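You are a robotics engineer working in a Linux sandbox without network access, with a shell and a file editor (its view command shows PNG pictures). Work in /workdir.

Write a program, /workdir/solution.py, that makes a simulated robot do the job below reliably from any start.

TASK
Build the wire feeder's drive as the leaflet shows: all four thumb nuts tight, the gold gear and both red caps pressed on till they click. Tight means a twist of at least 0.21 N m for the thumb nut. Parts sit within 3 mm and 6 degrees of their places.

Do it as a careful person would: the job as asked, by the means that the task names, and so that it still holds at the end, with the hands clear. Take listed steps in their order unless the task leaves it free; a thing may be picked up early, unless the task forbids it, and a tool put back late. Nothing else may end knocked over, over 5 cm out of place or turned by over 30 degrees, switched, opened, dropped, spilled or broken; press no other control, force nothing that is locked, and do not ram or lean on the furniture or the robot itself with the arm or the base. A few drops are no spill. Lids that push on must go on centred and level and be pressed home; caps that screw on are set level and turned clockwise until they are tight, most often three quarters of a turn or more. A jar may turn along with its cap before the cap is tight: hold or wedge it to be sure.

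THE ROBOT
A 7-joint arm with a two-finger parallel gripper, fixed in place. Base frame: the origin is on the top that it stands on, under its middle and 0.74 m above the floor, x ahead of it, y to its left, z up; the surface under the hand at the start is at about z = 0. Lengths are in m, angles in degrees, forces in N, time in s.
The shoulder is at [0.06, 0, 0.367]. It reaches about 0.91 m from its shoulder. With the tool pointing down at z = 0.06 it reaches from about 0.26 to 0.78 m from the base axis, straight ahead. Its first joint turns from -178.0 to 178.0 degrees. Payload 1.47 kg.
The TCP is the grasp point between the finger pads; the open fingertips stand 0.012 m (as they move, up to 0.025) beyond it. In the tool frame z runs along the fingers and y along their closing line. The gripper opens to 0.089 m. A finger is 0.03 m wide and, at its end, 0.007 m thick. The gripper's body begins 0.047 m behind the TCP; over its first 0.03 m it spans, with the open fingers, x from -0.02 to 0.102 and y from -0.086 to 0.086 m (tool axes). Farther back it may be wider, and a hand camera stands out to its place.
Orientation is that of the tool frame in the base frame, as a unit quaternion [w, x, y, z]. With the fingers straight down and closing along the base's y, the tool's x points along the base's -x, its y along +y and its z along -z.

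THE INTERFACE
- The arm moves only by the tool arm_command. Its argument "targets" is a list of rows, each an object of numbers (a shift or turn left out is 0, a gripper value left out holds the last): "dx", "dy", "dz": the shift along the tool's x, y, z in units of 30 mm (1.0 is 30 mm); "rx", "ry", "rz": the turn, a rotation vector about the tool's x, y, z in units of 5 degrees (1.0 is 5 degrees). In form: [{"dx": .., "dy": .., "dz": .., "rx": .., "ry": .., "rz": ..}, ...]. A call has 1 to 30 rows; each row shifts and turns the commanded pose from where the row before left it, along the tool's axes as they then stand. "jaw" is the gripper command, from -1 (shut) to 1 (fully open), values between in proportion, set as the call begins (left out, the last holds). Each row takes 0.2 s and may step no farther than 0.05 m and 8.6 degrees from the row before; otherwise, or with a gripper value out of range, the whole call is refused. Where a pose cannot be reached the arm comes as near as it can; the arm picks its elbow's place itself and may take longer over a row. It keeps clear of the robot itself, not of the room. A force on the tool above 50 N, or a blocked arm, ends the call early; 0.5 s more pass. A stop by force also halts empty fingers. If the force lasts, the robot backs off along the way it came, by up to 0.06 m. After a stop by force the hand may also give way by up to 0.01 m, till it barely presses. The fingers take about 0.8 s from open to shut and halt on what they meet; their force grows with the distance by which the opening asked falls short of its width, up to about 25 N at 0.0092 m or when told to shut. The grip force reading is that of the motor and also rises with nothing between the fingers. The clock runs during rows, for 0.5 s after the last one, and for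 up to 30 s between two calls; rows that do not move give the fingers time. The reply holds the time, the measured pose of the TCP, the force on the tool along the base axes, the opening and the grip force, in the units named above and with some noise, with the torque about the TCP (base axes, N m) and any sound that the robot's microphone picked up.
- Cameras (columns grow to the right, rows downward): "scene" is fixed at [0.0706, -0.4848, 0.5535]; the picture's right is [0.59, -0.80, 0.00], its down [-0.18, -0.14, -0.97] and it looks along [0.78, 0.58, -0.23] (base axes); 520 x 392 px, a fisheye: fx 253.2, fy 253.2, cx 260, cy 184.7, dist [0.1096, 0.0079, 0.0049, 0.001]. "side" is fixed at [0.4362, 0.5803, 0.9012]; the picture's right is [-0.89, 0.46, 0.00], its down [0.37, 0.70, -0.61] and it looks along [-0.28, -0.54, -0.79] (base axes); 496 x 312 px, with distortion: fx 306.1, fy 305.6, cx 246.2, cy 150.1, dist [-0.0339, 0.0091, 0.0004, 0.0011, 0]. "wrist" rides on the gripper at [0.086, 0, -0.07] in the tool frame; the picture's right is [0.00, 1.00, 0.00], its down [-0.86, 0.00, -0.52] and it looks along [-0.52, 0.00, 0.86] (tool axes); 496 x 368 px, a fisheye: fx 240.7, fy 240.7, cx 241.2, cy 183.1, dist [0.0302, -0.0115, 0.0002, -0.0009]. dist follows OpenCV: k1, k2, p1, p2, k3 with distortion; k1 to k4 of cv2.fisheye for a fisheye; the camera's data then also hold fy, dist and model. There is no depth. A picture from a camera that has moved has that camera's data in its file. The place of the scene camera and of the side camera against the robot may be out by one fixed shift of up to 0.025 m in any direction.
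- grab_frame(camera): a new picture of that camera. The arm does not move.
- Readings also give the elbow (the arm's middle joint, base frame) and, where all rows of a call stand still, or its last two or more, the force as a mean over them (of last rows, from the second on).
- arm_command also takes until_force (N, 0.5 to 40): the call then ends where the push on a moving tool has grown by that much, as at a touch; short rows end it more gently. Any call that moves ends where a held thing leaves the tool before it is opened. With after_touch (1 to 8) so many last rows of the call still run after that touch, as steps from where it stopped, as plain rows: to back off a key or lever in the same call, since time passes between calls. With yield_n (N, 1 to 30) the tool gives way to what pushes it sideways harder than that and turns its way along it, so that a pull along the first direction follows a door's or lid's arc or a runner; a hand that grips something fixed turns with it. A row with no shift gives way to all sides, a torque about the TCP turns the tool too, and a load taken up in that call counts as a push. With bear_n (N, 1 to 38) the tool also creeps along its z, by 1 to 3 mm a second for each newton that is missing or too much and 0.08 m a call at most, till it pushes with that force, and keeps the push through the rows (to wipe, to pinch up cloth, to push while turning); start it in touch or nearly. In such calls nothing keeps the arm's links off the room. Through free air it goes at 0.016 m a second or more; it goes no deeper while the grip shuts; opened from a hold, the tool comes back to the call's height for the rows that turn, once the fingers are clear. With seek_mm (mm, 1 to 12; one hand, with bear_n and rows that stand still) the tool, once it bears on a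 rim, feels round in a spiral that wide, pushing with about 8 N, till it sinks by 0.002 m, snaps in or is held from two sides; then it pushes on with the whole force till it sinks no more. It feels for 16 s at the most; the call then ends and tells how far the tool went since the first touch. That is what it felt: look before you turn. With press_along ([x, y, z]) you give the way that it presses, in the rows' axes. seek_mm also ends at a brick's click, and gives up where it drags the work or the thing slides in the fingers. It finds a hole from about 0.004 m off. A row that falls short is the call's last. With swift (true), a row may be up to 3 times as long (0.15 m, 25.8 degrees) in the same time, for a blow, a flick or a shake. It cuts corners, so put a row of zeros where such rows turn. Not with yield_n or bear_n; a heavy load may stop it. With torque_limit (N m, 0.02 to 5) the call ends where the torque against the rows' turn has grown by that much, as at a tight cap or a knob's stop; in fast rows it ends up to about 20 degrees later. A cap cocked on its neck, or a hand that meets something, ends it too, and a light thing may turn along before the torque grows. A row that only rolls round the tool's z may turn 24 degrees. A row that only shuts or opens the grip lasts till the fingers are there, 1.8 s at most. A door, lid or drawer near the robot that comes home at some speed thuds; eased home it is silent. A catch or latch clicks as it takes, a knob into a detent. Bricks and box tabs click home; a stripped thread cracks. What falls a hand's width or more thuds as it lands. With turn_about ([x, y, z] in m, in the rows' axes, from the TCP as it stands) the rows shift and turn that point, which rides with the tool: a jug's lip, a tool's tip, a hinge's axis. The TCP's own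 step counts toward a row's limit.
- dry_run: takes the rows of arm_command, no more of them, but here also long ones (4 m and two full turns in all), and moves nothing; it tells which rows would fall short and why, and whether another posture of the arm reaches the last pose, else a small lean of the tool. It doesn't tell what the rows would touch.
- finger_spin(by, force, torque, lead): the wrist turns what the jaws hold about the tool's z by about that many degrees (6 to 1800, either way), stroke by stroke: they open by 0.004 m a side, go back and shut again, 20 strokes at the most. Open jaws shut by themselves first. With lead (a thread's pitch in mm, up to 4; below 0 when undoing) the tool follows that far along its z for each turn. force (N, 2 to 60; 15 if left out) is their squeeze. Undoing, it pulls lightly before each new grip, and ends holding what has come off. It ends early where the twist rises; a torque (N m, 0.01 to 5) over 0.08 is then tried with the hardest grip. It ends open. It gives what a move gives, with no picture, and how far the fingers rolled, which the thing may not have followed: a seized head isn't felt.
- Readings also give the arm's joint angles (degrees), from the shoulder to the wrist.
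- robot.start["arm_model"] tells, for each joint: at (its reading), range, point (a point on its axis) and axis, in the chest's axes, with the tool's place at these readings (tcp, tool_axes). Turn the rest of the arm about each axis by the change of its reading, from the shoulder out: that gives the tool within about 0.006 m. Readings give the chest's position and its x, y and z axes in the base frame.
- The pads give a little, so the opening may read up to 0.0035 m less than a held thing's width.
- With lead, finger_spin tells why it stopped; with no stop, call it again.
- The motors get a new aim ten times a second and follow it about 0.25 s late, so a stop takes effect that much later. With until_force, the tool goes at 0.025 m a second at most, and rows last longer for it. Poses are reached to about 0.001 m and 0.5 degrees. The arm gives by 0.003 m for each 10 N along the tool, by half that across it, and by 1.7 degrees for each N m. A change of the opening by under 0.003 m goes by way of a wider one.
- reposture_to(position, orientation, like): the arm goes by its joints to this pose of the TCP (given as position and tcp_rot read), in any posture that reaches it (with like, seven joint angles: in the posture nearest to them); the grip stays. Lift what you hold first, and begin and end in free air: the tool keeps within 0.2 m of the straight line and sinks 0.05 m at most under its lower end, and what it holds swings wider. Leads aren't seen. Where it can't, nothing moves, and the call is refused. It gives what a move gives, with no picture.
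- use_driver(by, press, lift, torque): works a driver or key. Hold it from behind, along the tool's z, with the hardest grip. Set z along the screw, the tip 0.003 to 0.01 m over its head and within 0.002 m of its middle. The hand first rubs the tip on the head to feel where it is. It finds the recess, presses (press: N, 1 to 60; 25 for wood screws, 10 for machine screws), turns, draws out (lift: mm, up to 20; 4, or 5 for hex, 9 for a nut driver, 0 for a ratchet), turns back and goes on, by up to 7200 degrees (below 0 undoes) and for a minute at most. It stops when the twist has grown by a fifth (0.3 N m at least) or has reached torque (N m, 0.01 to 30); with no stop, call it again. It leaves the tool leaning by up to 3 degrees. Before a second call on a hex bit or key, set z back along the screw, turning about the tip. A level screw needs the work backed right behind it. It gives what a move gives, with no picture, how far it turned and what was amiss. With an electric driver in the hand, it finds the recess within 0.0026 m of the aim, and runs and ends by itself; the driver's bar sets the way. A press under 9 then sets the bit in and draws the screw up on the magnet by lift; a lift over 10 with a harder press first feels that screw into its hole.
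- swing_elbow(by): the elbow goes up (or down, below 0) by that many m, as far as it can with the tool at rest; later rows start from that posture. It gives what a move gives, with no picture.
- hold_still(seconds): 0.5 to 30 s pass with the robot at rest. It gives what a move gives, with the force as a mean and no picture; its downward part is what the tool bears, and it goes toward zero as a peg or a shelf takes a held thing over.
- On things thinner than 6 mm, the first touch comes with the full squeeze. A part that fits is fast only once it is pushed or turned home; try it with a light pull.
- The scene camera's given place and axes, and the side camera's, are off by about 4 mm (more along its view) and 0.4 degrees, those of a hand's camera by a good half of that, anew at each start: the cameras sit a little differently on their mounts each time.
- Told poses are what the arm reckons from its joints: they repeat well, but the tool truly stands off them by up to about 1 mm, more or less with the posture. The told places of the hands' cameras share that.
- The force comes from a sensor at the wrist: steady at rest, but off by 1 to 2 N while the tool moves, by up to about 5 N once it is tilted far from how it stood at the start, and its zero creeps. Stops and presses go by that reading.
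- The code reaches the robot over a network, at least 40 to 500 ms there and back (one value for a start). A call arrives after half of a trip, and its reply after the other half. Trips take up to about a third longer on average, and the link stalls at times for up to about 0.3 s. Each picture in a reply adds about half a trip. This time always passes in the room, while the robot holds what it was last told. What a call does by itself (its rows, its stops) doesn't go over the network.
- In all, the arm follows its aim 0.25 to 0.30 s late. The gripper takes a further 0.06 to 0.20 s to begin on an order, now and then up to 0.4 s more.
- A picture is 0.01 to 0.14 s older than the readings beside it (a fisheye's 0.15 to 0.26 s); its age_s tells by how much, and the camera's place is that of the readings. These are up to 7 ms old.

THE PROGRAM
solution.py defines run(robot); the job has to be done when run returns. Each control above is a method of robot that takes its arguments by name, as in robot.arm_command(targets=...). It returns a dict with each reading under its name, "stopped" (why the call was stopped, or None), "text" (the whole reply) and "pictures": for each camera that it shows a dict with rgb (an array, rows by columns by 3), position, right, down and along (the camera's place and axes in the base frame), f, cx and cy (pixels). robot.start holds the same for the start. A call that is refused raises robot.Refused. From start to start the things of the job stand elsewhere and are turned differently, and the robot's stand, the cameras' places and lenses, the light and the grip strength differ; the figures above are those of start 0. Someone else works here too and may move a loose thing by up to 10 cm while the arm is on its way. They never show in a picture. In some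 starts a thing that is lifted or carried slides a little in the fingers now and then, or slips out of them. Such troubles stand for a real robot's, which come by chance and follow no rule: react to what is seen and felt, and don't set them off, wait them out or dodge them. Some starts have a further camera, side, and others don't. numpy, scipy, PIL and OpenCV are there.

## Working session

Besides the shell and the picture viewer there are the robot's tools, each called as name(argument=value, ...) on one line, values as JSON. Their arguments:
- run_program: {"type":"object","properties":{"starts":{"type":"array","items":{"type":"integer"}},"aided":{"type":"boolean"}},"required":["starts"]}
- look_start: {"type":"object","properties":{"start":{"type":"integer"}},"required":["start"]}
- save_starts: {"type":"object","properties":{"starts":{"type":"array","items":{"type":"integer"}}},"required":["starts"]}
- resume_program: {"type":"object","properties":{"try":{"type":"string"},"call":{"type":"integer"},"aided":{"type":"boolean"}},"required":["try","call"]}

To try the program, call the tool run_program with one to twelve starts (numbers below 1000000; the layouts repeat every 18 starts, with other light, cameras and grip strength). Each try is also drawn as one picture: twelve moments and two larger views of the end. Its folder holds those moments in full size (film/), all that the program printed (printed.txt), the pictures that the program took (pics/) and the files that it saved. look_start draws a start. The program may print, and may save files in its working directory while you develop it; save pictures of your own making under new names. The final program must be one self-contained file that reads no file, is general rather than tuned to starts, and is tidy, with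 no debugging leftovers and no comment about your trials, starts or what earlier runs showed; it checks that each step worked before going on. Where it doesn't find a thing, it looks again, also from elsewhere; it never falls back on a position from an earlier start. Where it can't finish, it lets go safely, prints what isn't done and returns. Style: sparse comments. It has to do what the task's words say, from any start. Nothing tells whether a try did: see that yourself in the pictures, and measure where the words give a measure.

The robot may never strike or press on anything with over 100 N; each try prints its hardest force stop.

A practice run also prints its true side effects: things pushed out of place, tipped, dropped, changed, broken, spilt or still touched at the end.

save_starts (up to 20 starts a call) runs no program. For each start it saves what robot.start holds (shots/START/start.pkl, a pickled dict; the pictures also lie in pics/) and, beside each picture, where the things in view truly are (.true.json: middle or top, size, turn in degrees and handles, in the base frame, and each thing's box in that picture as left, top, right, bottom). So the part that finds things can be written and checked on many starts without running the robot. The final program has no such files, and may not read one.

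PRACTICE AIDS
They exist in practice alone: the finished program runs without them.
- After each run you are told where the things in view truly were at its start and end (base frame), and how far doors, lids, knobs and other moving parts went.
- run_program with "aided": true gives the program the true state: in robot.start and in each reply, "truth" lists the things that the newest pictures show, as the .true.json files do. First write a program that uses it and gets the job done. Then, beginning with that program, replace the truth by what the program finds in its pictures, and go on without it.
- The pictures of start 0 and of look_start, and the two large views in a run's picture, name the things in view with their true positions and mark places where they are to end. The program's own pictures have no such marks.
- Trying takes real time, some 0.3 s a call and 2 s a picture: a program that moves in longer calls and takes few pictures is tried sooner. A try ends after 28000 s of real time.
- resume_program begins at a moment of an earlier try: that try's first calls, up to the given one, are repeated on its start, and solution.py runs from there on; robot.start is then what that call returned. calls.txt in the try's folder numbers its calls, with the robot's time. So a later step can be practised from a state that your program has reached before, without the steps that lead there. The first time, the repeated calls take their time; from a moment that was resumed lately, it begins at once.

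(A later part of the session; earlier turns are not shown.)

View /tmp/end_052.png

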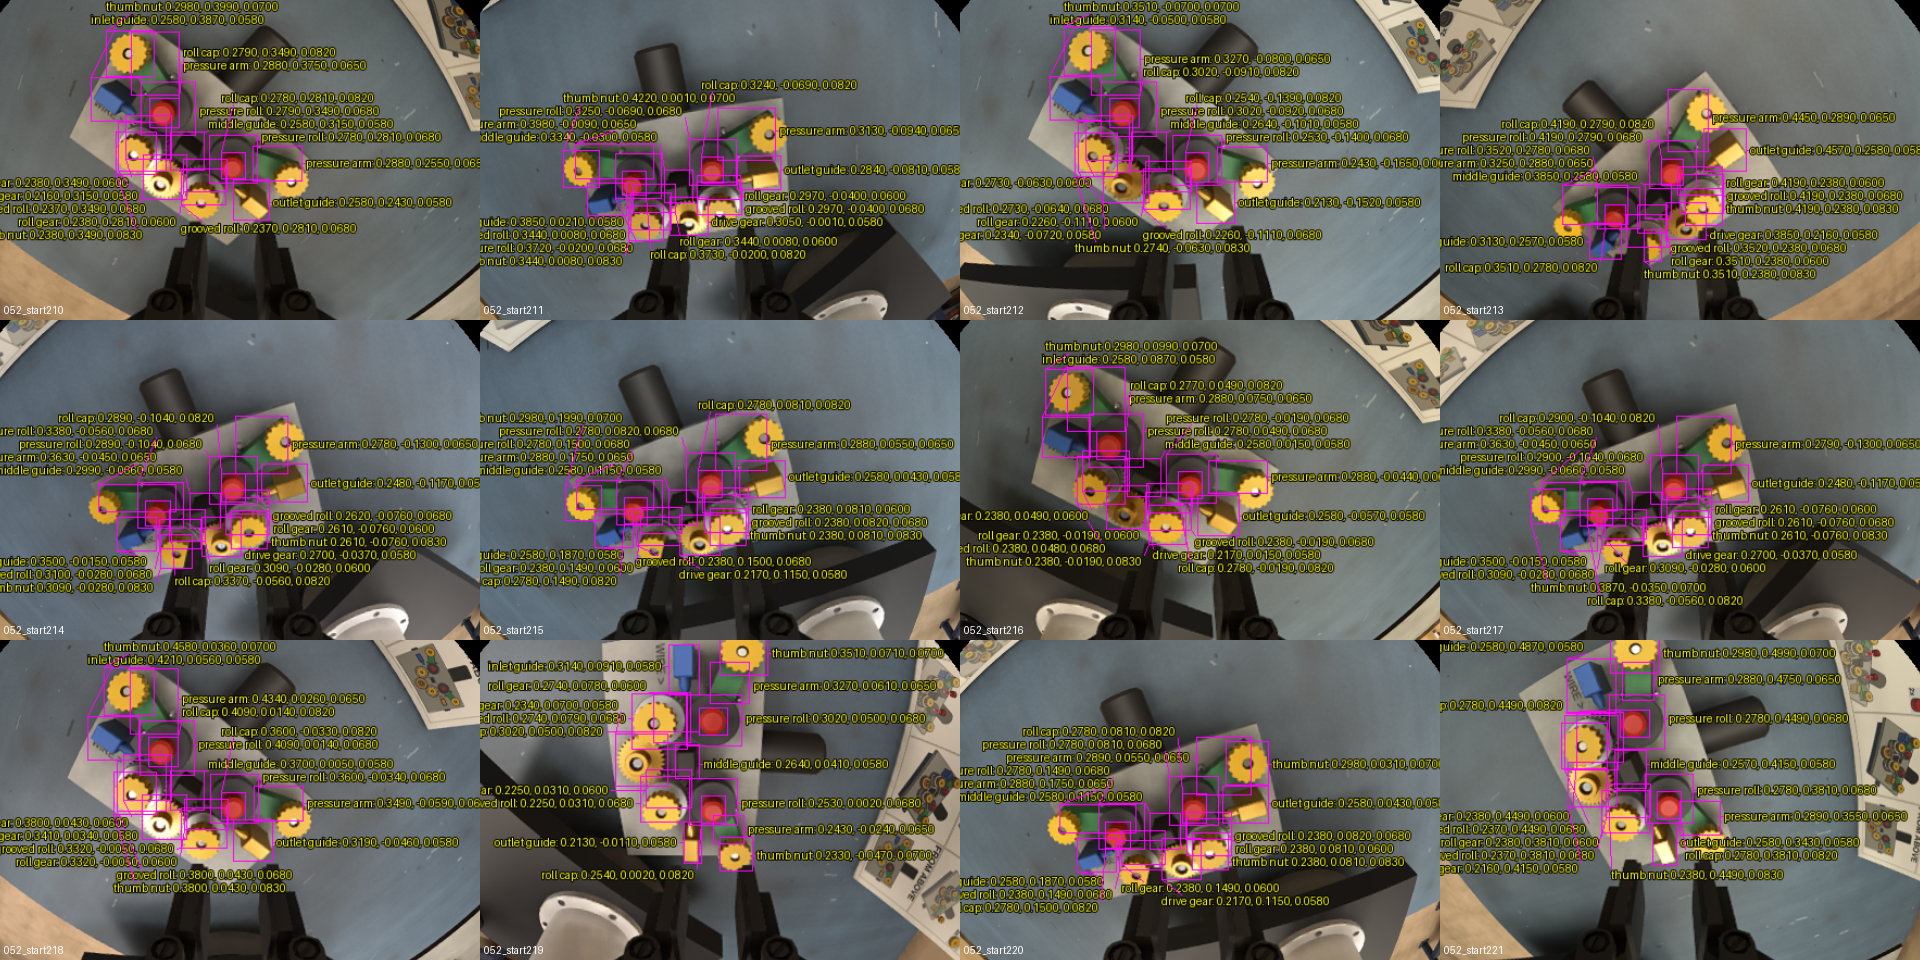

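View /tmp/end_053.png

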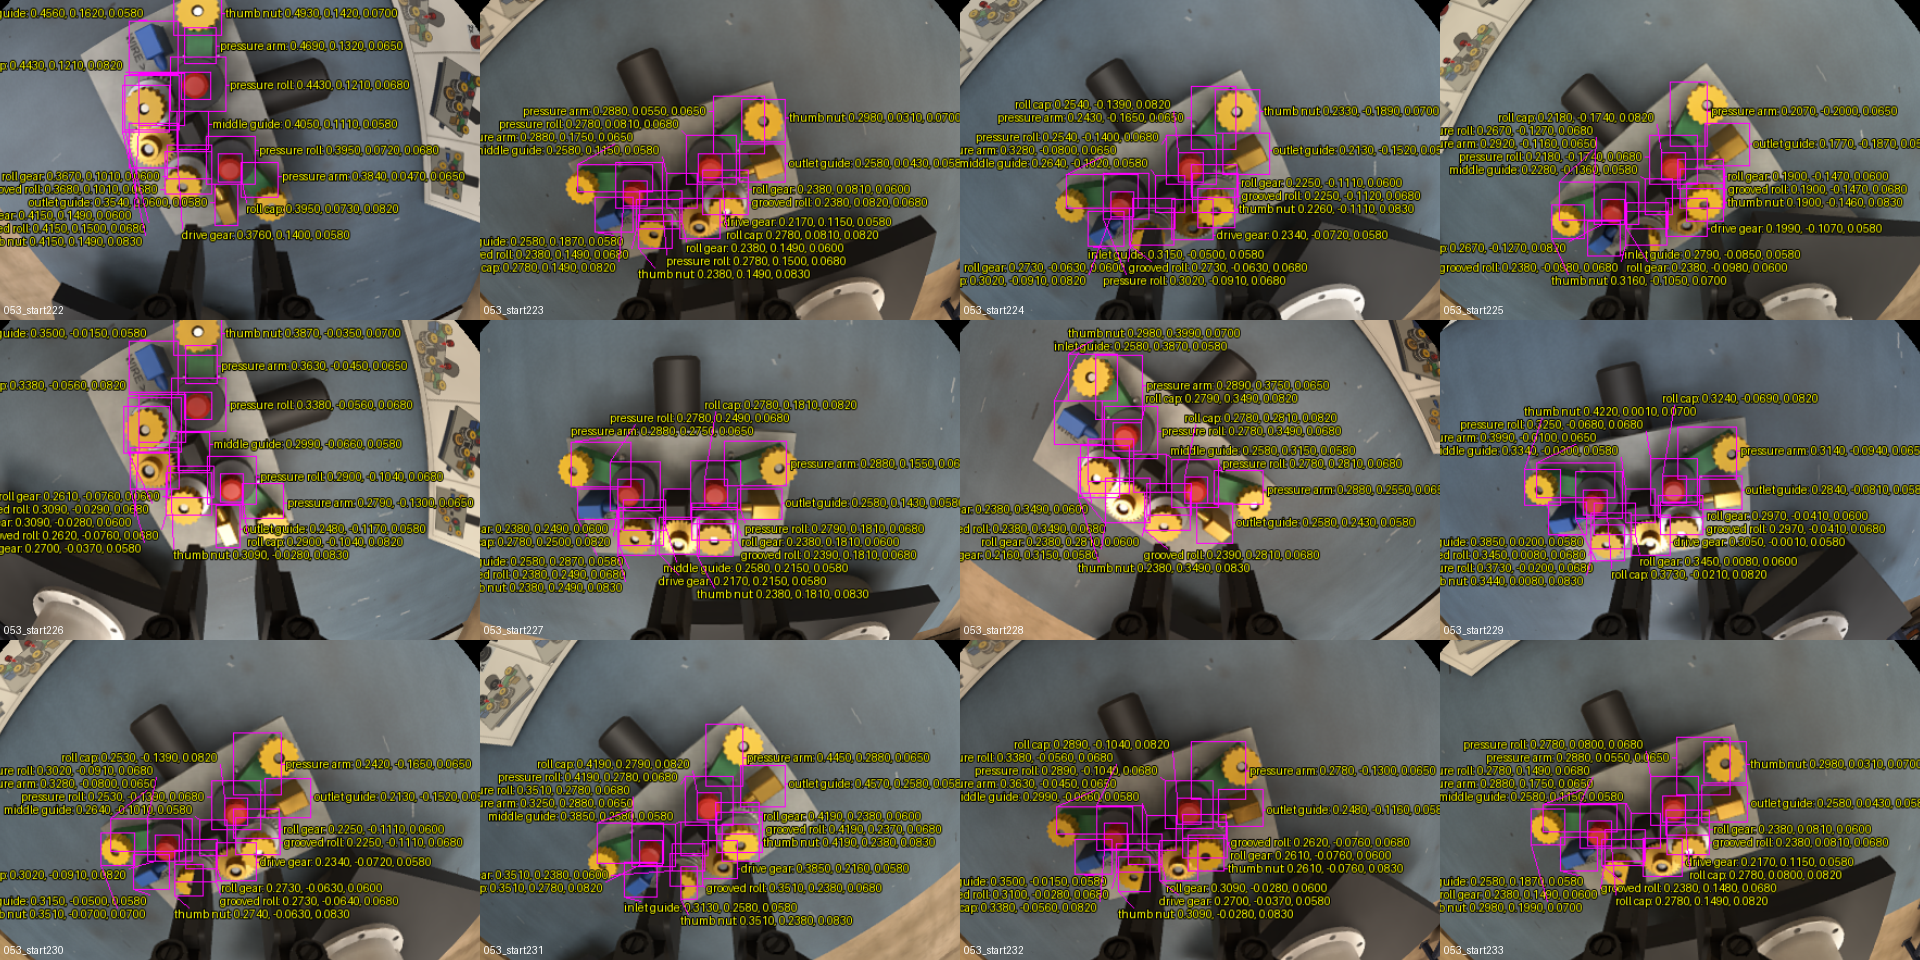

